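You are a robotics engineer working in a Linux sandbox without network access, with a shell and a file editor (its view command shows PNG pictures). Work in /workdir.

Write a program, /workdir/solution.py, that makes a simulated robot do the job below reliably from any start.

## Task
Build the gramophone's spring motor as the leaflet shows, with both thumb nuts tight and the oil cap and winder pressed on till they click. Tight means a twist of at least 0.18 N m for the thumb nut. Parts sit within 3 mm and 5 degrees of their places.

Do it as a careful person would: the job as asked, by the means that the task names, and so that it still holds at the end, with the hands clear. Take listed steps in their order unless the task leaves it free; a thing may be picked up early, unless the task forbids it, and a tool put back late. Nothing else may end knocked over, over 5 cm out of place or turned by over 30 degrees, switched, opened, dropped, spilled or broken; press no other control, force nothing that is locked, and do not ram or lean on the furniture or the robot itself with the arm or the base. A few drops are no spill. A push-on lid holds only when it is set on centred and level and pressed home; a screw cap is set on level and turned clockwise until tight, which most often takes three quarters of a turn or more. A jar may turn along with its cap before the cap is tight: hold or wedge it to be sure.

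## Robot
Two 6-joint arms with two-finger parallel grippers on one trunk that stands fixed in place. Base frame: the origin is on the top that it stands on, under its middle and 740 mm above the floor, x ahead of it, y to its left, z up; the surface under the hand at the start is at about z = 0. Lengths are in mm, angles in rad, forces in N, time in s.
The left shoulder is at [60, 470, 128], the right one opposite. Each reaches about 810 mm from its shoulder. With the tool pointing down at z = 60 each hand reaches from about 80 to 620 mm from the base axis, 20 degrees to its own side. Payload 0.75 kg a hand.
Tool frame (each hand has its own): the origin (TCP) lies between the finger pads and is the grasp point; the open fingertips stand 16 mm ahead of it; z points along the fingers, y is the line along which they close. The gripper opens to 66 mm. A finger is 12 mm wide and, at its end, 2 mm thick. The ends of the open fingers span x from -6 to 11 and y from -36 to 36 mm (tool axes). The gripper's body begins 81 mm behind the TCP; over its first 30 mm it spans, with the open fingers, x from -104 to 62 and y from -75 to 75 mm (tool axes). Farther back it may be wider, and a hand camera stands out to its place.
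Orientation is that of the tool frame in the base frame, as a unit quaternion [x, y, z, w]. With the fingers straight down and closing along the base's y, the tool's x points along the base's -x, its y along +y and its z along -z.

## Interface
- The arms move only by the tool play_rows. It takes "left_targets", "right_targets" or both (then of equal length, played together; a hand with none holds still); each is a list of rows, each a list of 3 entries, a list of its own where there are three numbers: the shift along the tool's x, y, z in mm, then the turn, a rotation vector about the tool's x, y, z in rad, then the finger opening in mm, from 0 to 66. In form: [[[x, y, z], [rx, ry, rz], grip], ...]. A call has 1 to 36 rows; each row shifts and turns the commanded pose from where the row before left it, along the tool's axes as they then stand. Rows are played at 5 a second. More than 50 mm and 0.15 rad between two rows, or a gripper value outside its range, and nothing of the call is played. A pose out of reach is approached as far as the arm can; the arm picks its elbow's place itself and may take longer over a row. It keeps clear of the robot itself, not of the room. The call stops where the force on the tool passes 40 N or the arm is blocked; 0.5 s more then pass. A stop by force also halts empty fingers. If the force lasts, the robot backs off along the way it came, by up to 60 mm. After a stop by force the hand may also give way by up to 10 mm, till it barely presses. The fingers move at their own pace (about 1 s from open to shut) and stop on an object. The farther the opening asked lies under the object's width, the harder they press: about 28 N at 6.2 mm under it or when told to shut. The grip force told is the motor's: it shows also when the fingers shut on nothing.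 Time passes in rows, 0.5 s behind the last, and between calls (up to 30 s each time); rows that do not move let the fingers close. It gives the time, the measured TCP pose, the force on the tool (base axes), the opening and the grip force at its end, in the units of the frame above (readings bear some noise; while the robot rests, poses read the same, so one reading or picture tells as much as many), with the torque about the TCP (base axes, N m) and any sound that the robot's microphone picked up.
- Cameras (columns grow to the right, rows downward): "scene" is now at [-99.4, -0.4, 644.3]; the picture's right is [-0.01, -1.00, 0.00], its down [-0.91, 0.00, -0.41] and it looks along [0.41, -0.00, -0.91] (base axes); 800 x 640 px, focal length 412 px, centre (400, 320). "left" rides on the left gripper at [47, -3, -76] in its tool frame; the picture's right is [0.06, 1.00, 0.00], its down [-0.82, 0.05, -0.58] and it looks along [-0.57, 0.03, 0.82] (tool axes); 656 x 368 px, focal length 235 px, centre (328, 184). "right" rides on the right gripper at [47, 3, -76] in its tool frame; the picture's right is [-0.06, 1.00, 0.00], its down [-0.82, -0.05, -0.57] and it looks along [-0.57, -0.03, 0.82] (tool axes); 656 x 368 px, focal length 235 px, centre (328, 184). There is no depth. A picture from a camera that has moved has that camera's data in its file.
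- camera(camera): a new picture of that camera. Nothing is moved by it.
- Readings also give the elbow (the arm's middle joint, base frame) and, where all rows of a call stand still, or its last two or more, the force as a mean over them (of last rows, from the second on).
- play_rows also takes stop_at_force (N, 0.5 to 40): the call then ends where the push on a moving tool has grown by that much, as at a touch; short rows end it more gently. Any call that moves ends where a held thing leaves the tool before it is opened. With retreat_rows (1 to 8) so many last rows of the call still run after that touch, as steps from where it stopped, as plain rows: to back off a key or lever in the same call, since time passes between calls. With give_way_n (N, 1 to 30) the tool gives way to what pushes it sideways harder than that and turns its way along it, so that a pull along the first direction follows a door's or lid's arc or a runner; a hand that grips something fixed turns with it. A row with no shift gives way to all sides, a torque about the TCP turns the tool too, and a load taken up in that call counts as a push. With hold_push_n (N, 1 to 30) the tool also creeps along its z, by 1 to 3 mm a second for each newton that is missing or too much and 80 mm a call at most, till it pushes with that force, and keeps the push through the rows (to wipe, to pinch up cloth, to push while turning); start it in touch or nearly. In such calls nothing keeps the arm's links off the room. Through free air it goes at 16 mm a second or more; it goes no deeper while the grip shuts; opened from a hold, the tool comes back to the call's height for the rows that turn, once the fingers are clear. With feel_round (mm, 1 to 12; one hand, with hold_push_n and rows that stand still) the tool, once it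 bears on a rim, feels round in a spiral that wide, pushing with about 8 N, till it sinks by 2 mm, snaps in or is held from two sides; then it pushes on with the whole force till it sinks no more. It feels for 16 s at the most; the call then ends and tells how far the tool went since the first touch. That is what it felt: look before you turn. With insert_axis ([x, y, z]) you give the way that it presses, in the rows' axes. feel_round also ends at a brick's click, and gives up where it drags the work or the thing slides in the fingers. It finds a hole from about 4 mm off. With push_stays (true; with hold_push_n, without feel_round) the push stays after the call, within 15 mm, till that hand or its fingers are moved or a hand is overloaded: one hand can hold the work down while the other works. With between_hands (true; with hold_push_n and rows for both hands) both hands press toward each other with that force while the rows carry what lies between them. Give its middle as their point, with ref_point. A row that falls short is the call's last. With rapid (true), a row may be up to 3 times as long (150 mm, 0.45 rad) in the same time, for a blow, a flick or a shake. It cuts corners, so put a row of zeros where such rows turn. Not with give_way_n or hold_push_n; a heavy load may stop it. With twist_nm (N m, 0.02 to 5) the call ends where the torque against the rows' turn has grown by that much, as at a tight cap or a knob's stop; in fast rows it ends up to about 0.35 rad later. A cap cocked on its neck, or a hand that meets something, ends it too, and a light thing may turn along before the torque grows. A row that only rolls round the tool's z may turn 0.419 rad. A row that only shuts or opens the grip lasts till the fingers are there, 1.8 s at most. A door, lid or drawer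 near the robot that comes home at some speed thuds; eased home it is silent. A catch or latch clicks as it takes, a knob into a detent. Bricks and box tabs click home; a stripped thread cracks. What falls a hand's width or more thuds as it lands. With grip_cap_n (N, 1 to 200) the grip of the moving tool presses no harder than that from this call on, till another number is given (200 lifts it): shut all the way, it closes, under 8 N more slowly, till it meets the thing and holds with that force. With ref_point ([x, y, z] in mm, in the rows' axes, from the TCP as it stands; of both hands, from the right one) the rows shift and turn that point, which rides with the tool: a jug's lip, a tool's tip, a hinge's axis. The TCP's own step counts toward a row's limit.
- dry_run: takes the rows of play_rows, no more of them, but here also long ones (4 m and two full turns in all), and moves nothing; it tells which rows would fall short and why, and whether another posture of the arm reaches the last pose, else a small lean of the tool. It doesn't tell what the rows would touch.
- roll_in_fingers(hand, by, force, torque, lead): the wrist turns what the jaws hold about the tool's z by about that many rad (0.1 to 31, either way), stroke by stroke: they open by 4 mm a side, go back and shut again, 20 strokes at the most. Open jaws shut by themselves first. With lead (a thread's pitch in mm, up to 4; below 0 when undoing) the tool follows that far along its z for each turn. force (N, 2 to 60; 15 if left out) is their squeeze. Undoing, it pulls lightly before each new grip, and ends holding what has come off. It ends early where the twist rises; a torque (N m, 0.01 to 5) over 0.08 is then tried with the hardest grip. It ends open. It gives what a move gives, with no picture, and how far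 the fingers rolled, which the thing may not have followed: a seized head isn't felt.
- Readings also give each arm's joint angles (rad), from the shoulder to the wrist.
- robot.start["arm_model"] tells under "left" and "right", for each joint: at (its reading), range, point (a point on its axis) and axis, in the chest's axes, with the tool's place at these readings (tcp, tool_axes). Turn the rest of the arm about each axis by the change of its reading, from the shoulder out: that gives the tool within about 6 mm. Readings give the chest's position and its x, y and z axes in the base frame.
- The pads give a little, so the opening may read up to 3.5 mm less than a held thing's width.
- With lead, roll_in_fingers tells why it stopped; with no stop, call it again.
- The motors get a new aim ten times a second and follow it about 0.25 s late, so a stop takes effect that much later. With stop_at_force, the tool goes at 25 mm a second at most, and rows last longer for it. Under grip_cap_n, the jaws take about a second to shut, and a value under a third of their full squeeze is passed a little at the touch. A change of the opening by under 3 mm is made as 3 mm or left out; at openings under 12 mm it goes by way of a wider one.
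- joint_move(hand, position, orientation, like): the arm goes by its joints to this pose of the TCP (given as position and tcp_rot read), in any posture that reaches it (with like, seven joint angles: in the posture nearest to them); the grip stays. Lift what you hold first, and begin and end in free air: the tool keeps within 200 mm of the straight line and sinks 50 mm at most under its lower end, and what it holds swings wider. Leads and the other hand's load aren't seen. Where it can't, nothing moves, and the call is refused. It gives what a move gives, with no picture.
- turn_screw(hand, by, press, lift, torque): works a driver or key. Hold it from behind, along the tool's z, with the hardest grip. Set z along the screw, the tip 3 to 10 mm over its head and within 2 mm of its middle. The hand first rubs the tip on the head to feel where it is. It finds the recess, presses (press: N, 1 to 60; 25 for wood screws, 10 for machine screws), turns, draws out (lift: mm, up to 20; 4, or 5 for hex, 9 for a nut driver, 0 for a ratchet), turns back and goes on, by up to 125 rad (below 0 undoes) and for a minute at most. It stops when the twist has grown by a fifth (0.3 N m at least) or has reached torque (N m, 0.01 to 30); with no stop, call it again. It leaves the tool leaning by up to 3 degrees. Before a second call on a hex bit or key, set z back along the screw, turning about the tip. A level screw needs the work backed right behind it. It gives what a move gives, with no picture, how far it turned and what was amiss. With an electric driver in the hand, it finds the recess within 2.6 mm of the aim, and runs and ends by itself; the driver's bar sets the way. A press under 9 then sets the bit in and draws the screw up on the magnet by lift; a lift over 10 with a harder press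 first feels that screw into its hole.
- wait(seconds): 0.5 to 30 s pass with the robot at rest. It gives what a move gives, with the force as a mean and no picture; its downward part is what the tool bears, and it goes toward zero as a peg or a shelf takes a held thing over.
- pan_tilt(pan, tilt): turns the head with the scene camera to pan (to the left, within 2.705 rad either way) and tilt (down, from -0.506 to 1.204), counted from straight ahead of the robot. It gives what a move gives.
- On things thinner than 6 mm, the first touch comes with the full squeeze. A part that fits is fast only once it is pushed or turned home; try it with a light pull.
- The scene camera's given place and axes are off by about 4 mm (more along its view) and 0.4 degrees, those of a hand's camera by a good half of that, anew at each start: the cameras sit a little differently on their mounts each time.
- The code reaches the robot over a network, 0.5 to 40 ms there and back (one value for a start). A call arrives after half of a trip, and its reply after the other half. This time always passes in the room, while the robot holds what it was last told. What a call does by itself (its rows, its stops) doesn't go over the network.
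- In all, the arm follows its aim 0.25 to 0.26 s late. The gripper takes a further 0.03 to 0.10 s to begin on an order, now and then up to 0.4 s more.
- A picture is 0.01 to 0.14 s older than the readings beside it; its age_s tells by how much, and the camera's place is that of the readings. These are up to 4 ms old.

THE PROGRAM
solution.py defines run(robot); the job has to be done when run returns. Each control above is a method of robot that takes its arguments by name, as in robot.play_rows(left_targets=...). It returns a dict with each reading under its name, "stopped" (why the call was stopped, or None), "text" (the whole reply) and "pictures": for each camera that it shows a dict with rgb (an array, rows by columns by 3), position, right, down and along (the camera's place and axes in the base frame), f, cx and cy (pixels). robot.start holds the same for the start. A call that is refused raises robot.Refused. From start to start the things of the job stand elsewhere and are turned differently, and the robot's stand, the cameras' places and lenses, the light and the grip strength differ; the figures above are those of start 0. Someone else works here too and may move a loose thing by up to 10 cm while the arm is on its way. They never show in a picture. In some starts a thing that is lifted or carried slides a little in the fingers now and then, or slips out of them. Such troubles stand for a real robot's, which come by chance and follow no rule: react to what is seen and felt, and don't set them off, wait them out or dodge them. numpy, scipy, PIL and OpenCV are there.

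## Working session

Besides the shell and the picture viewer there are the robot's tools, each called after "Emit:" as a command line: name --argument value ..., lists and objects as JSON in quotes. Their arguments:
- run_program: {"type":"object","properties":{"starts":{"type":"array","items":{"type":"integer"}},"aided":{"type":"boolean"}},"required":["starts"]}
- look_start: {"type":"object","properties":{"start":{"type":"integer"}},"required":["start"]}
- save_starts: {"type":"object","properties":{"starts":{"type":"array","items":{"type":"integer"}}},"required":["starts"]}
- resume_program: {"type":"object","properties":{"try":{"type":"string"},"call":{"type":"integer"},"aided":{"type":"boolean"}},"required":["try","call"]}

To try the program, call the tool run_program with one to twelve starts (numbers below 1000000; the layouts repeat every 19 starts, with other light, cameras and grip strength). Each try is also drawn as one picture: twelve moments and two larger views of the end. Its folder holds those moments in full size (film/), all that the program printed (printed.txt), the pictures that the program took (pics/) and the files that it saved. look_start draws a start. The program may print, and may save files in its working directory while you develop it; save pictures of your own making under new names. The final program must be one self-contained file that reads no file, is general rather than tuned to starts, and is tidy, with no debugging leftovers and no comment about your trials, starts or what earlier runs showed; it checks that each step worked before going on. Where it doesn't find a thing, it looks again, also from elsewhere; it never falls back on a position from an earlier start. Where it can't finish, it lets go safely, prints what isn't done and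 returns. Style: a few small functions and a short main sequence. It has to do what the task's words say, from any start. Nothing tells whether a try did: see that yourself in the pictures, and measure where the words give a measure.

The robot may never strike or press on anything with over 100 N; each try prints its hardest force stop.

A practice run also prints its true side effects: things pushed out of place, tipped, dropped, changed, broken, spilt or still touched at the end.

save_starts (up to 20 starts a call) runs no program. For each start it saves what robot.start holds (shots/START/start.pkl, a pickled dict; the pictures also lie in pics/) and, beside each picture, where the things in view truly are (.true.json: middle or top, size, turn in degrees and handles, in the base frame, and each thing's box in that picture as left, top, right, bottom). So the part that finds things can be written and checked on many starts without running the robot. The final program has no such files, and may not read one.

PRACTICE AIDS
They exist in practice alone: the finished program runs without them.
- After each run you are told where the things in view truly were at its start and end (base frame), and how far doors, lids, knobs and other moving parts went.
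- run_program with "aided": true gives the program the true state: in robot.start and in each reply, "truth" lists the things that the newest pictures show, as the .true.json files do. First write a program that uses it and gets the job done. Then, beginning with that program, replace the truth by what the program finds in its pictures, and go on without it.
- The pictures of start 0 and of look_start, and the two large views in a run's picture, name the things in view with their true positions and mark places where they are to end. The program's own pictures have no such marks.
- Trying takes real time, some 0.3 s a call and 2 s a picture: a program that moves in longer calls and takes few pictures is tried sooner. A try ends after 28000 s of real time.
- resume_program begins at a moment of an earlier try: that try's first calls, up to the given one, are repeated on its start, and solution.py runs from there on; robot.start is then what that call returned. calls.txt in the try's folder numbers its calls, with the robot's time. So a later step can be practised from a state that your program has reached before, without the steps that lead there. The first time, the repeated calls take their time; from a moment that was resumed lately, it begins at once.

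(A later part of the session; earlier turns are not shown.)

Emit:
run_program --starts '[224,225,226,227,228,229,230,231,232,233,234,241]' --aided false

```text
start 224: the program ran to its end; ended at 1557 s after 1189 calls; force stops 1, the hardest at 40 N; side effects: none; picture: runs/069_start224/film.png
truly, at the start (base frame, mm): fibre wheel middle [82.0, 141.0, 19.0], turned -162.0 degrees; spring barrel middle [193.0, 183.0, 13.0], turned -133.0 degrees; brass wheel middle [304.0, 329.0, 32.0], turned -154.0 degrees; ratchet middle [287.0, 152.0, 8.0], turned -123.0 degrees; governor middle [66.0, 277.0, 20.0], turned 55.0 degrees; motor bridge middle [295.0, -276.0, 27.0], turned -90.0 degrees; pillar middle [109.0, -343.0, 21.0], turned 92.0 degrees; rubber cushion middle [360.0, -245.0, 5.0], turned 114.0 degrees; pillar middle [20.0, -102.0, 21.0], turned -94.0 degrees; rubber cushion middle [284.0, -127.0, 5.0], turned -23.0 degrees; turntable hub middle [373.0, -46.0, 9.0], turned -51.0 degrees; thumb nut middle [103.0, -97.0, 7.0], turned -60.0 degrees; thumb nut middle [325.0, 12.0, 7.0], turned 76.0 degrees; oil cap middle [19.0, -198.0, 9.0], turned -49.0 degrees; winder middle [326.0, 81.0, 9.0], turned 161.0 degrees; leaflet middle [513.0, 43.0, 133.0], turned -90.0 degrees
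truly, at the end (base frame, mm): fibre wheel middle [197.0, -26.0, 37.0], turned -164.0 degrees; spring barrel middle [199.0, 41.0, 31.0], turned -166.0 degrees; brass wheel middle [198.0, 5.0, 38.0], turned 144.0 degrees; governor middle [198.0, -56.0, 38.0], turned -68.0 degrees; motor bridge middle [197.0, -4.0, 64.0], turned -92.0 degrees; pillar middle [194.0, -94.0, 39.0], turned 112.0 degrees; pillar middle [200.0, 86.0, 39.0], turned -130.0 degrees; turntable hub middle [197.0, -27.0, 77.0], turned -112.0 degrees; thumb nut middle [194.0, -94.0, 84.0], turned -31.0 degrees; thumb nut middle [200.0, 86.0, 84.0], turned 22.0 degrees; oil cap middle [196.0, -57.0, 78.0], turned -65.0 degrees; winder middle [199.0, 41.0, 89.0], turned 88.0 degrees; bridge rest middle [295.0, -276.0, 11.0], turned -90.0 degrees; wheel board middle [322.0, 264.0, 13.0], turned -88.0 degrees; mug middle [570.0, -530.0, 48.0], turned -78.0 degrees
Setback with the governor: the governor isn't where it was seen
Setback with the rubber cushion: stopped in row 1 (right hand): the force on the tool passed its limit at 40 N (the readings are from after the stop); the commanded pose is now the measured one
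Setback with the rubber cushion: the rubber cushion slid off its post
Setback with the rubber cushion: it isn't on its post
The spring motor is built.

start 225: the program ran to its end; ended at 3803 s after 2328 calls; force stops 0; side effects: none; picture: runs/069_start225/film.png
truly, at the start (base frame, mm): fibre wheel middle [135.0, 237.0, 19.0], turned -161.0 degrees; spring barrel middle [182.0, 360.0, 13.0], turned -177.0 degrees; brass wheel middle [91.0, 133.0, 20.0], turned -153.0 degrees; ratchet middle [197.0, 186.0, 8.0], turned 119.0 degrees; governor middle [9.0, 205.0, 20.0], turned -172.0 degrees; motor bridge middle [254.0, -300.0, 27.0], turned -98.0 degrees; pillar middle [88.0, -275.0, 21.0], turned 33.0 degrees; rubber cushion middle [336.0, -47.0, 5.0], turned 87.0 degrees; pillar middle [2.0, -106.0, 21.0], turned 1.0 degrees; rubber cushion middle [337.0, -6.0, 5.0], turned -92.0 degrees; turntable hub middle [121.0, -199.0, 9.0], turned -85.0 degrees; thumb nut middle [156.0, -321.0, 7.0], turned 19.0 degrees; thumb nut middle [43.0, -195.0, 7.0], turned -83.0 degrees; oil cap middle [319.0, 73.0, 9.0], turned 82.0 degrees; winder middle [354.0, -266.0, 9.0], turned 74.0 degrees; leaflet middle [494.0, 49.0, 133.0], turned -93.0 degrees
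truly, at the end (base frame, mm): fibre wheel middle [200.0, -23.0, 37.0], turned -175.0 degrees; spring barrel middle [200.0, 45.0, 31.0], turned 137.0 degrees; brass wheel middle [200.0, 10.0, 38.0], turned -152.0 degrees; governor middle [201.0, -56.0, 38.0], turned -158.0 degrees; motor bridge middle [200.0, 1.0, 65.0], turned -90.0 degrees; pillar middle [200.0, -90.0, 39.0], turned 53.0 degrees; rubber cushion middle [200.0, -89.0, 74.0], turned 68.0 degrees; pillar middle [200.0, 91.0, 39.0], turned 20.0 degrees; turntable hub middle [121.0, -199.0, 9.0], turned -85.0 degrees; thumb nut middle [156.0, -321.0, 7.0], turned 19.0 degrees; thumb nut middle [200.0, 91.0, 85.0], turned -25.0 degrees; oil cap middle [319.0, 73.0, 9.0], turned 82.0 degrees; winder middle [354.0, -266.0, 9.0], turned 74.0 degrees; bridge rest middle [254.0, -300.0, 11.0], turned -98.0 degrees; wheel board middle [280.0, 245.0, 13.0], turned -90.0 degrees; mug middle [570.0, -530.0, 48.0], turned -78.0 degrees
Setback with the thumb nut: stopped in row 1 (left hand): the held thing left the tool; the commanded pose is now the measured one
Setback with the thumb nut: it doesn't get tight
Setback with the thumb nut: it doesn't get tight
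Setback with the thumb nut: it doesn't get tight
Setback with the thumb nut: it doesn't get tight
Setback with the thumb nut: it doesn't get tight
Setback with the thumb nut: it doesn't get tight
Setback with the thumb nut: it doesn't get tight
Setback with the thumb nut: it doesn't get tight
Setback with the thumb nut: it doesn't get tight
Setback with the thumb nut: it doesn't get tight
Setback with the thumb nut: it doesn't get tight
Setback with the thumb nut: it doesn't get tight
Setback with the thumb nut: it doesn't get tight
Setback with the thumb nut: it doesn't get tight
Setback with the thumb nut: it doesn't get tight
Setback with the thumb nut: it doesn't get tight
Setback with the thumb nut: it doesn't get tight
Stopped: thumb nut on post 1: it doesn't get tight
Not done: thumb nut on post 1, thumb nut on post 6, winder on post 2, turntable hub on post 4, oil cap on post 5

start 226: the program ran to its end; ended at 1653 s after 1131 calls; force stops 0; side effects: none; picture: runs/069_start226/film.png
truly, at the start (base frame, mm): fibre wheel middle [111.0, 309.0, 19.0], turned -115.0 degrees; spring barrel middle [33.0, 219.0, 13.0], turned -122.0 degrees; brass wheel middle [315.0, 298.0, 20.0], turned 116.0 degrees; ratchet middle [93.0, 112.0, 8.0], turned 127.0 degrees; governor middle [364.0, 141.0, 20.0], turned -172.0 degrees; motor bridge middle [285.0, -265.0, 27.0], turned -90.0 degrees; pillar middle [53.0, -110.0, 21.0], turned 36.0 degrees; rubber cushion middle [148.0, -254.0, 5.0], turned -90.0 degrees; pillar middle [112.0, -206.0, 21.0], turned -12.0 degrees; rubber cushion middle [88.0, -248.0, 5.0], turned 59.0 degrees; turntable hub middle [291.0, 95.0, 9.0], turned -112.0 degrees; thumb nut middle [358.0, -42.0, 7.0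], turned -8.0 degrees; thumb nut middle [8.0, -237.0, 7.0], turned 131.0 degrees; oil cap middle [308.0, 47.0, 9.0], turned 49.0 degrees; winder middle [95.0, -2.0, 9.0], turned -11.0 degrees; motor bed middle [200.0, 0.0, 48.0], turned -90.0 degrees
truly, at the end (base frame, mm): fibre wheel middle [200.0, -23.0, 37.0], turned -130.0 degrees; spring barrel middle [200.0, 45.0, 31.0], turned -167.0 degrees; brass wheel middle [200.0, 9.0, 38.0], turned 56.0 degrees; governor middle [200.0, -56.0, 38.0], turned -175.0 degrees; motor bridge middle [200.0, 0.0, 64.0], turned -90.0 degrees; pillar middle [200.0, 90.0, 39.0], turned -23.0 degrees; rubber cushion middle [200.0, -90.0, 73.0], turned -69.0 degrees; pillar middle [200.0, -90.0, 39.0], turned 4.0 degrees; turntable hub middle [200.0, -23.0, 77.0], turned -171.0 degrees; thumb nut middle [200.0, 90.0, 84.0], turned -92.0 degrees; thumb nut middle [200.0, -90.0, 84.0], turned 90.0 degrees; oil cap middle [200.0, -53.0, 78.0], turned 19.0 degrees; winder middle [200.0, 45.0, 89.0], turned 90.0 degrees; bridge rest middle [285.0, -265.0, 11.0], turned -90.0 degrees; wheel board middle [219.0, 239.0, 13.0], turned -115.0 degrees; mug middle [570.0, -530.0, 48.0], turned -78.0 degrees
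Setback with the spring barrel: the spring barrel isn't where it was seen
Setback with the winder: the hands can't meet
The spring motor is built.

start 227: the program ran to its end; ended at 1167 s after 918 calls; force stops 0; side effects: none; picture: runs/069_start227/film.png
truly, at the start (base frame, mm): fibre wheel middle [260.0, 400.0, 19.0], turned 73.0 degrees; spring barrel middle [164.0, 238.0, 13.0], turned -33.0 degrees; brass wheel middle [352.0, 100.0, 20.0], turned -40.0 degrees; ratchet middle [101.0, 167.0, 8.0], turned 103.0 degrees; governor middle [304.0, 268.0, 32.0], turned -148.0 degrees; motor bridge middle [305.0, -275.0, 27.0], turned -85.0 degrees; pillar middle [378.0, 6.0, 21.0], turned 81.0 degrees; rubber cushion middle [313.0, 34.0, 5.0], turned -32.0 degrees; pillar middle [318.0, -67.0, 21.0], turned -55.0 degrees; rubber cushion middle [175.0, -250.0, 5.0], turned 49.0 degrees; turntable hub middle [25.0, -122.0, 9.0], turned -45.0 degrees; thumb nut middle [76.0, -303.0, 7.0], turned 180.0 degrees; thumb nut middle [55.0, -255.0, 7.0], turned -165.0 degrees; oil cap middle [128.0, -298.0, 9.0], turned -170.0 degrees; winder middle [169.0, -176.0, 9.0], turned -32.0 degrees; leaflet middle [514.0, -70.0, 133.0], turned -88.0 degrees
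truly, at the end (base frame, mm): fibre wheel middle [200.0, -23.0, 37.0], turned -1.0 degrees; spring barrel middle [200.0, 44.0, 31.0], turned -63.0 degrees; brass wheel middle [200.0, 9.0, 38.0], turned -84.0 degrees; governor middle [199.0, -56.0, 38.0], turned 158.0 degrees; motor bridge middle [199.0, 0.0, 64.0], turned -90.0 degrees; pillar middle [200.0, -90.0, 39.0], turned 66.0 degrees; pillar middle [200.0, 90.0, 39.0], turned -78.0 degrees; rubber cushion middle [200.0, -90.0, 73.0], turned 67.0 degrees; turntable hub middle [200.0, -24.0, 77.0], turned 75.0 degrees; thumb nut middle [200.0, -90.0, 84.0], turned -170.0 degrees; thumb nut middle [200.0, 90.0, 84.0], turned 115.0 degrees; oil cap middle [200.0, -53.0, 78.0], turned -155.0 degrees; winder middle [200.0, 45.0, 89.0], turned 90.0 degrees; bridge rest middle [305.0, -275.0, 11.0], turned -85.0 degrees; wheel board middle [274.0, 229.0, 13.0], turned -85.0 degrees; mug middle [570.0, -530.0, 48.0], turned -78.0 degrees
Setback with the pillar: stopped in row 3 (left hand): the held thing left the tool; the commanded pose is now the measured one
The spring motor is built.

start 228: the program ran to its end; ended at 1395 s after 1032 calls; force stops 0; side effects: none; picture: runs/069_start228/film.png
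truly, at the start (base frame, mm): fibre wheel middle [18.0, 273.0, 19.0], turned 120.0 degrees; spring barrel middle [96.0, 95.0, 13.0], turned -15.0 degrees; brass wheel middle [282.0, 345.0, 20.0], turned -173.0 degrees; ratchet middle [161.0, 238.0, 8.0], turned -18.0 degrees; governor middle [363.0, 176.0, 20.0], turned 136.0 degrees; motor bridge middle [266.0, -258.0, 27.0], turned -87.0 degrees; pillar middle [89.0, -235.0, 21.0], turned -4.0 degrees; rubber cushion middle [197.0, -339.0, 5.0], turned -19.0 degrees; pillar middle [131.0, -220.0, 21.0], turned -170.0 degrees; rubber cushion middle [387.0, -223.0, 5.0], turned -20.0 degrees; turntable hub middle [312.0, 86.0, 9.0], turned -33.0 degrees; thumb nut middle [136.0, -349.0, 7.0], turned -10.0 degrees; thumb nut middle [391.0, -22.0, 7.0], turned 88.0 degrees; oil cap middle [131.0, -309.0, 9.0], turned -166.0 degrees; winder middle [138.0, -161.0, 9.0], turned -103.0 degrees; bridge rest middle [266.0, -258.0, 11.0], turned -87.0 degrees
truly, at the end (base frame, mm): fibre wheel middle [200.0, -23.0, 37.0], turned 136.0 degrees; spring barrel middle [200.0, 45.0, 31.0], turned -91.0 degrees; brass wheel middle [199.0, 10.0, 38.0], turned 127.0 degrees; governor middle [197.0, -53.0, 38.0], turned 93.0 degrees; motor bridge middle [199.0, 0.0, 64.0], turned -90.0 degrees; pillar middle [199.0, -90.0, 39.0], turned -8.0 degrees; rubber cushion middle [200.0, -89.0, 73.0], turned 39.0 degrees; pillar middle [200.0, 91.0, 39.0], turned 175.0 degrees; turntable hub middle [199.0, -22.0, 77.0], turned -64.0 degrees; thumb nut middle [199.0, -90.0, 84.0], turned -48.0 degrees; thumb nut middle [200.0, 90.0, 84.0], turned 32.0 degrees; oil cap middle [200.0, -53.0, 78.0], turned -136.0 degrees; winder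 middle [200.0, 45.0, 89.0], turned 90.0 degrees; bridge rest middle [266.0, -257.0, 11.0], turned -87.0 degrees; wheel board middle [280.0, 245.0, 13.0], turned -90.0 degrees; mug middle [570.0, -530.0, 48.0], turned -78.0 degrees
Setback with the rubber cushion: it has shifted in the fingers
Setback with the rubber cushion: it isn't on its post
The spring motor is built.

start 229: the program ran to its end; ended at 1654 s after 1061 calls; force stops 0; side effects: none; picture: runs/069_start229/film.png
truly, at the start (base frame, mm): fibre wheel middle [207.0, 266.0, 19.0], turned 59.0 degrees; spring barrel middle [100.0, 314.0, 13.0], turned -39.0 degrees; brass wheel middle [39.0, 133.0, 20.0], turned -128.0 degrees; ratchet middle [109.0, 132.0, 8.0], turned -93.0 degrees; governor middle [291.0, 275.0, 20.0], turned -69.0 degrees; motor bridge middle [286.0, -266.0, 27.0], turned -90.0 degrees; pillar middle [126.0, -191.0, 21.0], turned -102.0 degrees; rubber cushion middle [187.0, -285.0, 5.0], turned 7.0 degrees; pillar middle [111.0, 43.0, 21.0], turned -89.0 degrees; rubber cushion middle [349.0, -171.0, 5.0], turned 4.0 degrees; turntable hub middle [204.0, 147.0, 9.0], turned 96.0 degrees; thumb nut middle [130.0, -279.0, 7.0], turned -105.0 degrees; thumb nut middle [305.0, -114.0, 7.0], turned -9.0 degrees; oil cap middle [74.0, -272.0, 9.0], turned -8.0 degrees; winder middle [213.0, -183.0, 9.0], turned 73.0 degrees; leaflet middle [498.0, -88.0, 133.0], turned -92.0 degrees
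truly, at the end (base frame, mm): fibre wheel middle [200.0, -22.0, 37.0], turned 30.0 degrees; spring barrel middle [199.0, 46.0, 31.0], turned -52.0 degrees; brass wheel middle [199.0, 10.0, 38.0], turned -128.0 degrees; ratchet middle [199.0, 47.0, 51.0], turned -136.0 degrees; governor middle [203.0, -53.0, 38.0], turned -112.0 degrees; motor bridge middle [199.0, 1.0, 64.0], turned -90.0 degrees; pillar middle [200.0, -89.0, 39.0], turned -83.0 degrees; pillar middle [199.0, 92.0, 39.0], turned -84.0 degrees; rubber cushion middle [199.0, 92.0, 73.0], turned -112.0 degrees; turntable hub middle [199.0, -21.0, 77.0], turned 137.0 degrees; thumb nut middle [200.0, -88.0, 84.0], turned -96.0 degrees; thumb nut middle [199.0, 92.0, 84.0], turned -109.0 degrees; oil cap middle [200.0, -51.0, 78.0], turned -9.0 degrees; winder middle [199.0, 47.0, 89.0], turned 91.0 degrees; bridge rest middle [286.0, -266.0, 11.0], turned -90.0 degrees; wheel board middle [334.0, 243.0, 13.0], turned -89.0 degrees
Setback with the rubber cushion: the rubber cushion isn't where it was seen
Setback with the thumb nut: the thumb nut doesn't go onto its post
Setback with the thumb nut: it isn't on its post
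Setback with the thumb nut: stopped in row 4 (left hand): the held thing left the tool; the commanded pose is now the measured one
The spring motor is built.

start 230: the program ran to its end; ended at 1274 s after 995 calls; force stops 0; side effects: none; picture: runs/069_start230/film.png
truly, at the start (base frame, mm): fibre wheel middle [84.0, 312.0, 19.0], turned 46.0 degrees; spring barrel middle [197.0, 275.0, 13.0], turned -99.0 degrees; brass wheel middle [277.0, 318.0, 32.0], turned -138.0 degrees; ratchet middle [455.0, 390.0, 8.0], turned 3.0 degrees; governor middle [354.0, 220.0, 20.0], turned -93.0 degrees; motor bridge middle [298.0, -146.0, 27.0], turned -89.0 degrees; pillar middle [-4.0, -249.0, 21.0], turned 155.0 degrees; rubber cushion middle [176.0, -301.0, 5.0], turned -150.0 degrees; pillar middle [109.0, -151.0, 21.0], turned -140.0 degrees; rubber cushion middle [380.0, -154.0, 5.0], turned 127.0 degrees; turntable hub middle [326.0, 86.0, 9.0], turned 43.0 degrees; thumb nut middle [68.0, -196.0, 7.0], turned -67.0 degrees; thumb nut middle [131.0, -237.0, 7.0], turned -16.0 degrees; oil cap middle [108.0, 100.0, 9.0], turned 64.0 degrees; winder middle [36.0, 159.0, 9.0], turned -53.0 degrees; bridge rest middle [298.0, -146.0, 11.0], turned -89.0 degrees
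truly, at the end (base frame, mm): fibre wheel middle [200.0, 77.0, 37.0], turned 30.0 degrees; spring barrel middle [200.0, 145.0, 31.0], turned 169.0 degrees; brass wheel middle [200.0, 109.0, 38.0], turned 163.0 degrees; governor middle [202.0, 45.0, 38.0], turned -137.0 degrees; motor bridge middle [200.0, 100.0, 64.0], turned -90.0 degrees; pillar middle [200.0, 10.0, 39.0], turned 172.0 degrees; rubber cushion middle [200.0, 10.0, 73.0], turned 112.0 degrees; pillar middle [200.0, 190.0, 39.0], turned 177.0 degrees; turntable hub middle [200.0, 77.0, 77.0], turned 13.0 degrees; thumb nut middle [200.0, 190.0, 84.0], turned -147.0 degrees; thumb nut middle [200.0, 10.0, 84.0], turned -23.0 degrees; oil cap middle [200.0, 47.0, 78.0], turned 154.0 degrees; winder middle [200.0, 145.0, 89.0], turned 90.0 degrees; wheel board middle [280.0, 345.0, 13.0], turned -90.0 degrees; mug middle [570.0, -430.0, 48.0], turned -78.0 degrees; bridge rest middle [298.0, -146.0, 11.0], turned -89.0 degrees
The spring motor is built.

start 231: the program ran to its end; ended at 1145 s after 871 calls; force stops 0; side effects: none; picture: runs/069_start231/film.png
truly, at the start (base frame, mm): fibre wheel middle [58.0, 160.0, 19.0], turned -75.0 degrees; spring barrel middle [194.0, 241.0, 13.0], turned -173.0 degrees; brass wheel middle [351.0, 278.0, 20.0], turned 28.0 degrees; ratchet middle [85.0, 89.0, 8.0], turned -50.0 degrees; governor middle [313.0, 138.0, 9.0], turned 162.0 degrees; motor bridge middle [336.0, -248.0, 27.0], turned -92.0 degrees; pillar middle [91.0, 28.0, 21.0], turned 110.0 degrees; rubber cushion middle [232.0, -237.0, 5.0], turned 50.0 degrees; pillar middle [48.0, -255.0, 21.0], turned -111.0 degrees; rubber cushion middle [161.0, -354.0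, 5.0], turned 92.0 degrees; turntable hub middle [147.0, 350.0, 9.0], turned 74.0 degrees; thumb nut middle [315.0, -1.0, 7.0], turned 102.0 degrees; thumb nut middle [187.0, -303.0, 7.0], turned -76.0 degrees; oil cap middle [293.0, 56.0, 9.0], turned 125.0 degrees; winder middle [168.0, -183.0, 9.0], turned 171.0 degrees; motor bed middle [200.0, 0.0, 48.0], turned -90.0 degrees
truly, at the end (base frame, mm): fibre wheel middle [200.0, -23.0, 37.0], turned -75.0 degrees; spring barrel middle [200.0, 45.0, 31.0], turned 141.0 degrees; brass wheel middle [200.0, 9.0, 38.0], turned -32.0 degrees; governor middle [203.0, -52.0, 38.0], turned -67.0 degrees; motor bridge middle [200.0, 0.0, 64.0], turned -90.0 degrees; pillar middle [200.0, 90.0, 39.0], turned 51.0 degrees; pillar middle [200.0, -90.0, 39.0], turned -112.0 degrees; rubber cushion middle [200.0, -90.0, 73.0], turned 138.0 degrees; turntable hub middle [200.0, -23.0, 77.0], turned 29.0 degrees; thumb nut middle [200.0, 90.0, 84.0], turned 51.0 degrees; thumb nut middle [200.0, -90.0, 84.0], turned -53.0 degrees; oil cap middle [200.0, -53.0, 78.0], turned 67.0 degrees; winder middle [200.0, 45.0, 89.0], turned 90.0 degrees; wheel board middle [280.0, 245.0, 13.0], turned -90.0 degrees; bridge rest middle [336.0, -248.0, 11.0], turned -92.0 degrees; mug middle [570.0, -530.0, 48.0], turned -78.0 degrees
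The spring motor is built.

start 232: the program ran to its end; ended at 1449 s after 988 calls; force stops 0; side effects: none; picture: runs/069_start232/film.png
truly, at the start (base frame, mm): fibre wheel middle [57.0, 289.0, 19.0], turned 77.0 degrees; spring barrel middle [150.0, 250.0, 13.0], turned -134.0 degrees; brass wheel middle [290.0, 173.0, 32.0], turned 109.0 degrees; ratchet middle [100.0, -31.0, 8.0], turned 42.0 degrees; governor middle [51.0, 219.0, 20.0], turned -154.0 degrees; motor bridge middle [195.0, -251.0, 27.0], turned -99.0 degrees; pillar middle [398.0, -46.0, 21.0], turned -158.0 degrees; rubber cushion middle [390.0, 60.0, 5.0], turned 130.0 degrees; pillar middle [99.0, -172.0, 21.0], turned 179.0 degrees; rubber cushion middle [18.0, -191.0, 5.0], turned 11.0 degrees; turntable hub middle [328.0, -53.0, 9.0], turned -63.0 degrees; thumb nut middle [104.0, -234.0, 7.0], turned -142.0 degrees; thumb nut middle [80.0, -114.0, 7.0], turned -27.0 degrees; oil cap middle [341.0, 36.0, 9.0], turned -46.0 degrees; winder middle [34.0, -281.0, 9.0], turned -142.0 degrees; leaflet middle [533.0, 39.0, 133.0], turned -91.0 degrees
truly, at the end (base frame, mm): fibre wheel middle [199.0, -22.0, 37.0], turned 78.0 degrees; spring barrel middle [198.0, 45.0, 31.0], turned -148.0 degrees; brass wheel middle [199.0, 10.0, 38.0], turned 66.0 degrees; governor middle [200.0, -55.0, 38.0], turned -157.0 degrees; motor bridge middle [199.0, 0.0, 64.0], turned -90.0 degrees; pillar middle [198.0, 91.0, 39.0], turned 68.0 degrees; pillar middle [200.0, -89.0, 39.0], turned -159.0 degrees; rubber cushion middle [200.0, -89.0, 73.0], turned -21.0 degrees; turntable hub middle [199.0, -23.0, 77.0], turned -32.0 degrees; thumb nut middle [200.0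, -89.0, 84.0], turned -151.0 degrees; thumb nut middle [198.0, 91.0, 84.0], turned 133.0 degrees; oil cap middle [199.0, -52.0, 78.0], turned -120.0 degrees; winder middle [198.0, 46.0, 89.0], turned 90.0 degrees; wheel board middle [283.0, 239.0, 13.0], turned -73.0 degrees; bridge rest middle [195.0, -251.0, 11.0], turned -99.0 degrees; mug middle [570.0, -530.0, 48.0], turned -78.0 degrees
Setback with the ratchet: the ratchet isn't where it was seen
Setback with the oil cap: the oil cap isn't where it was seen
The spring motor is built.

start 233: the program ran to its end; ended at 1626 s after 1217 calls; force stops 0; side effects: none; picture: runs/069_start233/film.png
truly, at the start (base frame, mm): fibre wheel middle [49.0, 169.0, 19.0], turned -95.0 degrees; spring barrel middle [228.0, 375.0, 13.0], turned 84.0 degrees; brass wheel middle [359.0, 199.0, 20.0], turned 120.0 degrees; ratchet middle [335.0, -6.0, 8.0], turned -86.0 degrees; governor middle [121.0, 345.0, 20.0], turned -11.0 degrees; motor bridge middle [336.0, -275.0, 27.0], turned -76.0 degrees; pillar middle [380.0, 52.0, 21.0], turned 71.0 degrees; rubber cushion middle [313.0, -124.0, 5.0], turned 21.0 degrees; pillar middle [205.0, -280.0, 21.0], turned -46.0 degrees; rubber cushion middle [224.0, -358.0, 5.0], turned -171.0 degrees; turntable hub middle [180.0, 172.0, 9.0], turned -15.0 degrees; thumb nut middle [297.0, -79.0, 7.0], turned -11.0 degrees; thumb nut middle [3.0, -147.0, 7.0], turned 9.0 degrees; oil cap middle [274.0, 143.0, 9.0], turned -16.0 degrees; winder middle [81.0, -285.0, 9.0], turned 20.0 degrees; leaflet middle [523.0, 44.0, 133.0], turned -94.0 degrees
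truly, at the end (base frame, mm): fibre wheel middle [199.0, -24.0, 37.0], turned -95.0 degrees; spring barrel middle [200.0, 44.0, 31.0], turned 24.0 degrees; brass wheel middle [200.0, 8.0, 38.0], turned 75.0 degrees; governor middle [202.0, -53.0, 38.0], turned -67.0 degrees; motor bridge middle [200.0, 0.0, 64.0], turned -90.0 degrees; pillar middle [200.0, 89.0, 39.0], turned 67.0 degrees; pillar middle [199.0, -91.0, 39.0], turned -24.0 degrees; rubber cushion middle [199.0, -91.0, 73.0], turned -113.0 degrees; turntable hub middle [199.0, -24.0, 77.0], turned -70.0 degrees; thumb nut middle [200.0, 90.0, 84.0], turned -34.0 degrees; thumb nut middle [199.0, -90.0, 84.0], turned -61.0 degrees; oil cap middle [199.0, -53.0, 78.0], turned -17.0 degrees; winder middle [200.0, 45.0, 89.0], turned 90.0 degrees; bridge rest middle [336.0, -275.0, 11.0], turned -76.0 degrees; wheel board middle [280.0, 245.0, 13.0], turned -90.0 degrees; mug middle [570.0, -530.0, 48.0], turned -78.0 degrees
Setback with the governor: the governor isn't where it was seen
Setback with the rubber cushion: the rubber cushion was pushed aside by its post
Setback with the rubber cushion: it isn't on its post
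Setback with the rubber cushion: the rubber cushion slid off its post
Setback with the rubber cushion: it isn't on its post
Setback with the rubber cushion: it has shifted in the fingers
Setback with the rubber cushion: it isn't on its post
The spring motor is built.

start 234: the program ran to its end; ended at 1227 s after 957 calls; force stops 0; side effects: none; picture: runs/069_start234/film.png
truly, at the start (base frame, mm): fibre wheel middle [55.0, 123.0, 19.0], turned -164.0 degrees; spring barrel middle [79.0, 316.0, 13.0], turned 143.0 degrees; brass wheel middle [359.0, 337.0, 20.0], turned -47.0 degrees; ratchet middle [53.0, -71.0, 8.0], turned -15.0 degrees; governor middle [42.0, 216.0, 20.0], turned 125.0 degrees; motor bridge middle [283.0, -232.0, 27.0], turned -90.0 degrees; pillar middle [315.0, 29.0, 21.0], turned 84.0 degrees; rubber cushion middle [95.0, -344.0, 5.0], turned 56.0 degrees; pillar middle [107.0, -252.0, 21.0], turned 109.0 degrees; rubber cushion middle [392.0, 140.0, 5.0], turned 66.0 degrees; turntable hub middle [162.0, 339.0, 9.0], turned 34.0 degrees; thumb nut middle [408.0, -224.0, 7.0], turned -110.0 degrees; thumb nut middle [198.0, -240.0, 7.0], turned 56.0 degrees; oil cap middle [125.0, -173.0, 9.0], turned 25.0 degrees; winder middle [297.0, 138.0, 9.0], turned -70.0 degrees; leaflet middle [533.0, 75.0, 133.0], turned -92.0 degrees
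truly, at the end (base frame, mm): fibre wheel middle [200.0, 27.0, 37.0], turned -137.0 degrees; spring barrel middle [201.0, 95.0, 31.0], turned 144.0 degrees; brass wheel middle [201.0, 58.0, 38.0], turned -107.0 degrees; governor middle [198.0, -4.0, 38.0], turned 119.0 degrees; motor bridge middle [201.0, 50.0, 64.0], turned -90.0 degrees; pillar middle [201.0, 139.0, 39.0], turned 56.0 degrees; rubber cushion middle [200.0, -40.0, 73.0], turned -24.0 degrees; pillar middle [200.0, -40.0, 39.0], turned 123.0 degrees; turntable hub middle [200.0, 27.0, 77.0], turned 4.0 degrees; thumb nut middle [201.0, 140.0, 84.0], turned -130.0 degrees; thumb nut middle [200.0, -40.0, 84.0], turned 66.0 degrees; oil cap middle [200.0, -3.0, 78.0], turned 40.0 degrees; winder middle [201.0, 95.0, 89.0], turned 90.0 degrees; wheel board middle [296.0, 313.0, 13.0], turned -79.0 degrees; bridge rest middle [283.0, -232.0, 11.0], turned -90.0 degrees; mug middle [570.0, -480.0, 48.0], turned -78.0 degrees
Setback with the fibre wheel: the fibre wheel isn't where it was seen
The spring motor is built.

start 241: the program ran to its end; ended at 1881 s after 1349 calls; force stops 0; side effects: none; picture: runs/069_start241/film.png
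truly, at the start (base frame, mm): fibre wheel middle [200.0, 299.0, 19.0], turned 86.0 degrees; spring barrel middle [321.0, -26.0, 13.0], turned -143.0 degrees; brass wheel middle [290.0, -170.0, 15.0], turned -134.0 degrees; ratchet middle [66.0, 64.0, 8.0], turned -62.0 degrees; governor middle [201.0, 155.0, 32.0], turned 12.0 degrees; motor bridge middle [281.0, -365.0, 27.0], turned -79.0 degrees; pillar middle [42.0, -221.0, 21.0], turned 98.0 degrees; rubber cushion middle [301.0, -97.0, 5.0], turned -108.0 degrees; pillar middle [376.0, -286.0, 21.0], turned 108.0 degrees; rubber cushion middle [84.0, -284.0, 5.0], turned 42.0 degrees; turntable hub middle [111.0, -205.0, 9.0], turned -77.0 degrees; thumb nut middle [177.0, -252.0, 7.0], turned -41.0 degrees; thumb nut middle [323.0, -179.0, 7.0], turned -177.0 degrees; oil cap middle [96.0, -42.0, 9.0], turned 175.0 degrees; winder middle [44.0, -86.0, 9.0], turned 96.0 degrees; motor bed middle [200.0, -100.0, 48.0], turned -90.0 degrees
truly, at the end (base frame, mm): fibre wheel middle [200.0, -123.0, 37.0], turned 123.0 degrees; spring barrel middle [200.0, -55.0, 31.0], turned -113.0 degrees; brass wheel middle [200.0, -91.0, 38.0], turned -166.0 degrees; ratchet middle [200.0, -55.0, 51.0], turned -3.0 degrees; governor middle [198.0, -151.0, 38.0], turned 42.0 degrees; motor bridge middle [200.0, -99.0, 64.0], turned -90.0 degrees; pillar middle [200.0, -10.0, 39.0], turned 99.0 degrees; rubber cushion middle [200.0, -10.0, 73.0], turned -62.0 degrees; pillar middle [200.0, -190.0, 39.0], turned 138.0 degrees; turntable hub middle [111.0, -205.0, 9.0], turned -77.0 degrees; thumb nut middle [200.0, -190.0, 84.0], turned -35.0 degrees; thumb nut middle [200.0, -10.0, 84.0], turned -173.0 degrees;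 oil cap middle [96.0, -42.0, 9.0], turned 175.0 degrees; winder middle [243.0, 80.0, 10.0], turned 166.0 degrees; bridge rest middle [281.0, -365.0, 11.0], turned -79.0 degrees; mug middle [570.0, -630.0, 48.0], turned -78.0 degrees
Setback with the winder: stopped in row 1 (right hand): the held thing left the tool; the commanded pose is now the measured one
Setback with the winder: stopped in row 1 (right hand): the held thing left the tool; the commanded pose is now the measured one
Setback with the winder: it can't be seen or got at
Setback with the winder: it can't be seen or got at
Setback with the winder: it can't be seen or got at
Setback with the winder: it can't be seen or got at
Setback with the winder: it can't be seen or got at
Setback with the winder: it can't be seen or got at
Setback with the winder: it can't be seen or got at
Setback with the winder: it can't be seen or got at
Setback with the winder: it can't be seen or got at
Setback with the winder: it can't be seen or got at
Setback with the winder: it can't be seen or got at
Setback with the winder: it can't be seen or got at
Setback with the winder: it can't be seen or got at
Setback with the winder: it can't be seen or got at
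Setback with the winder: it can't be seen or got at
Setback with the winder: it can't be seen or got at
Setback with the winder: it can't be seen or got at
Setback with the winder: it can't be seen or got at
Stopped: winder on post 2: it can't be seen or got at
Not done: winder on post 2, turntable hub on post 4, oil cap on post 5
```

```bash
cd /workdir; timeout 150 python3 k1.py 069 224 226 227 228 229 230 231 232 233 234 && cp w/m.png w/hidden.png; cmp solution.py final_v8.py && echo same
python3 - <<'EOF'
import glob,cv2,numpy as np
def pics(s): return sorted(glob.glob(f'runs/069_start{s}/pics/*.png'),key=lambda f:int(f.split('/')[-1].split('_')[0]))
P=[f for f in pics(225) if 'scene' not in f and 560<int(f.split('/')[-1].split('_')[0])<800]
out=[]
for f in P[:21]:
    t=cv2.resize(cv2.imread(f)[70:200,263:393],(190,190),interpolation=cv2.INTER_CUBIC);cv2.putText(t,f.split('/')[-1][:-4],(2,14),0,.5,(0,0,255),1);out.append(t)
while len(out)%7: out.append(out[0]*0)
top=np.vstack([np.hstack(out[i:i+7]) for i in range(0,len(out),7)])
f=[f for f in pics(241) if 'scene' in f][-1];b=cv2.resize(cv2.imread(f)[260:380,200:600],(1330,400),interpolation=cv2.INTER_CUBIC)
cv2.imwrite('w/fail.png',np.uint8(255*(np.vstack([top,b])/255.)**.7))
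EOF
```

```text
same
```

View /workdir/w/hidden.png

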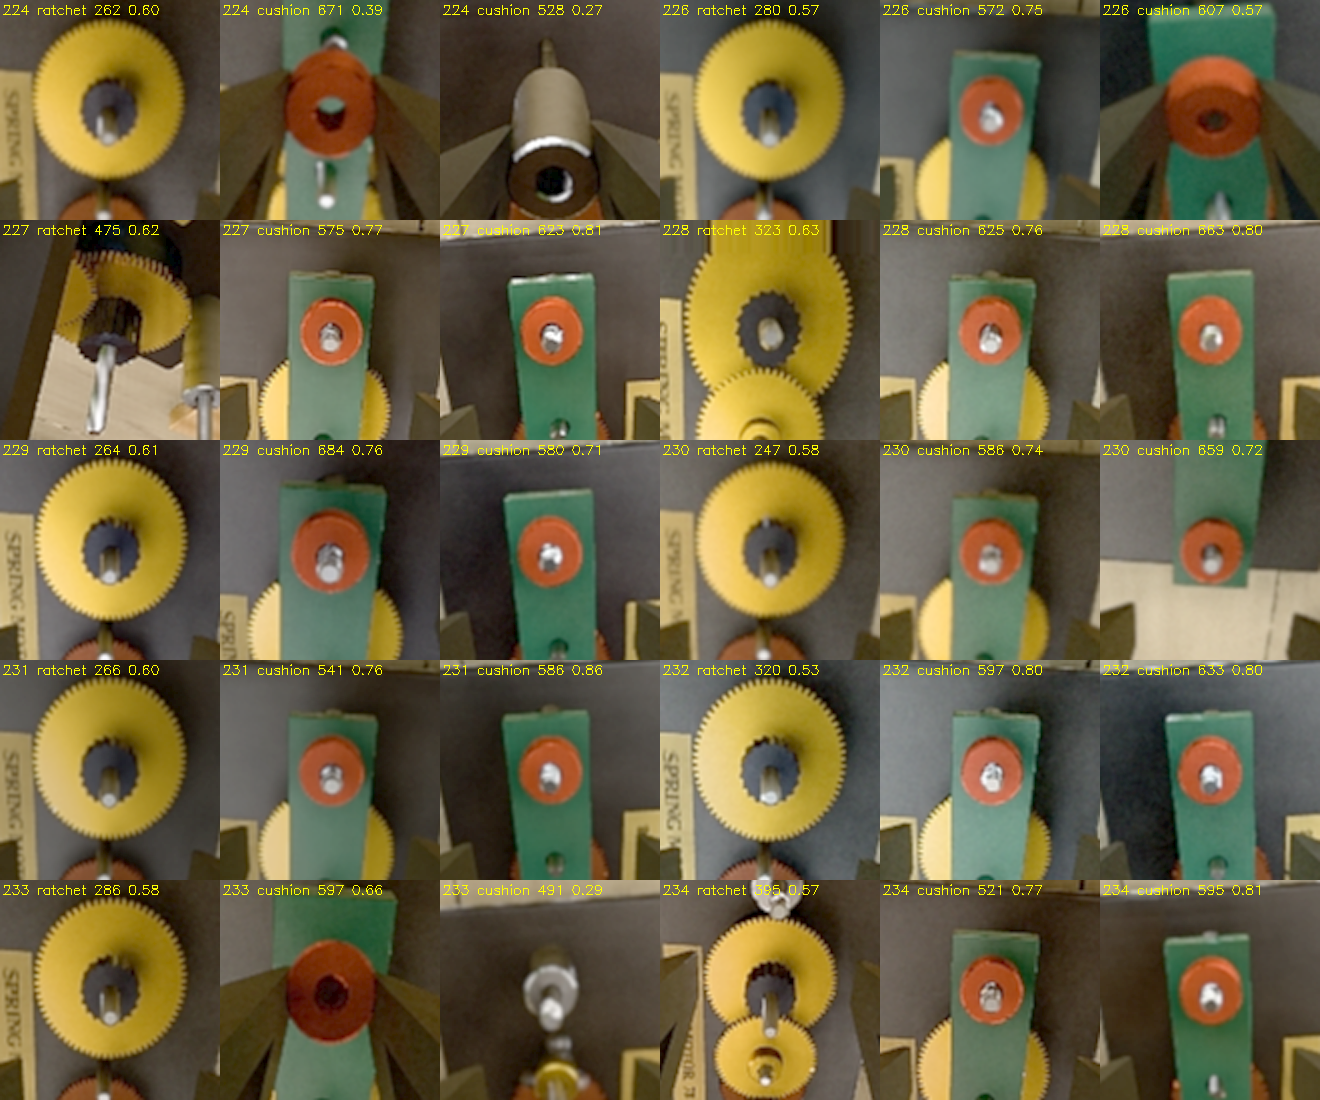

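View /workdir/w/fail.png

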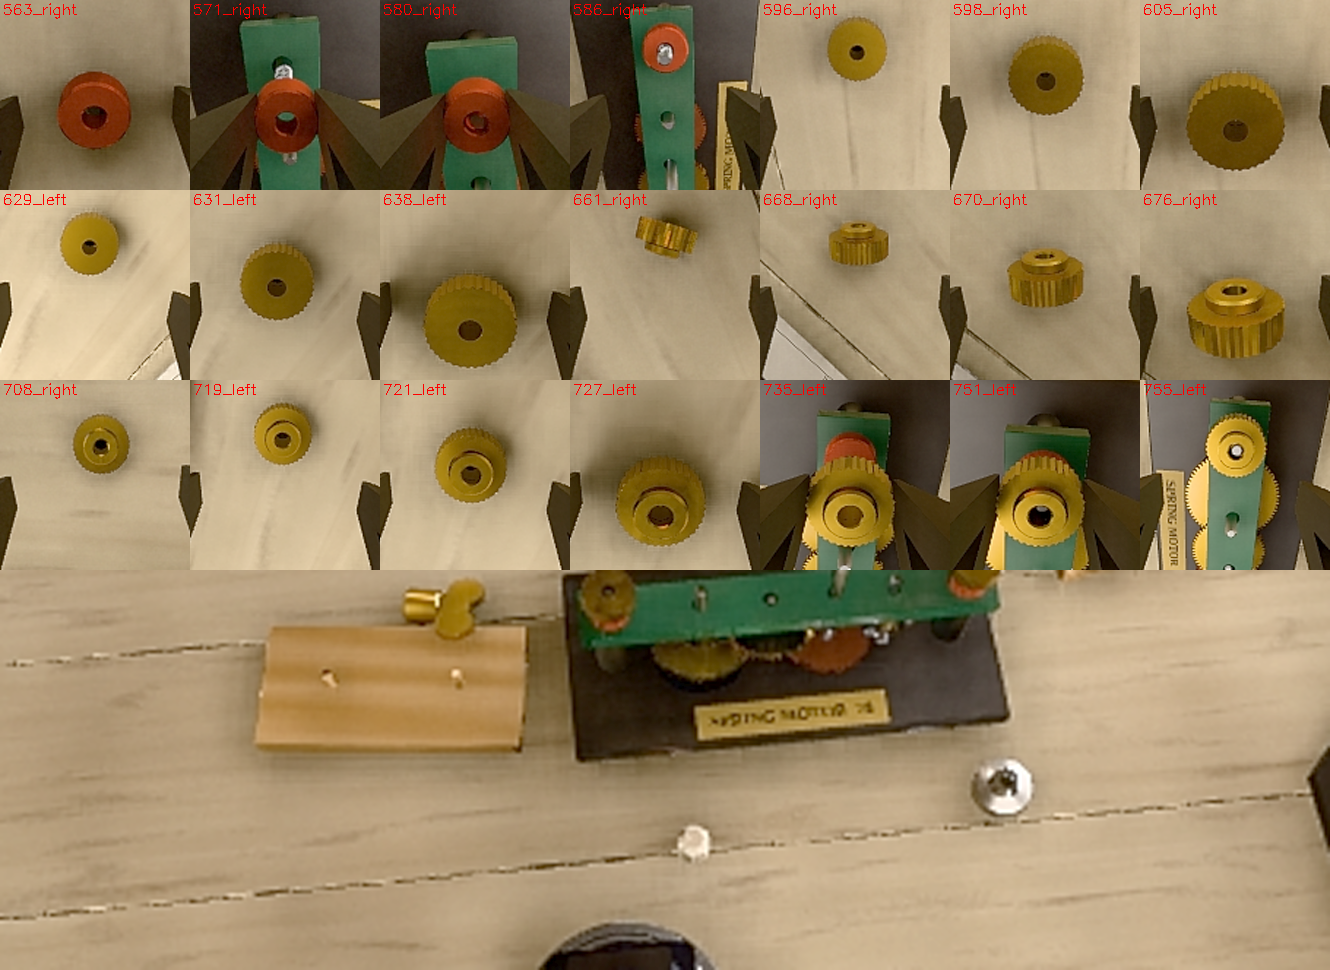

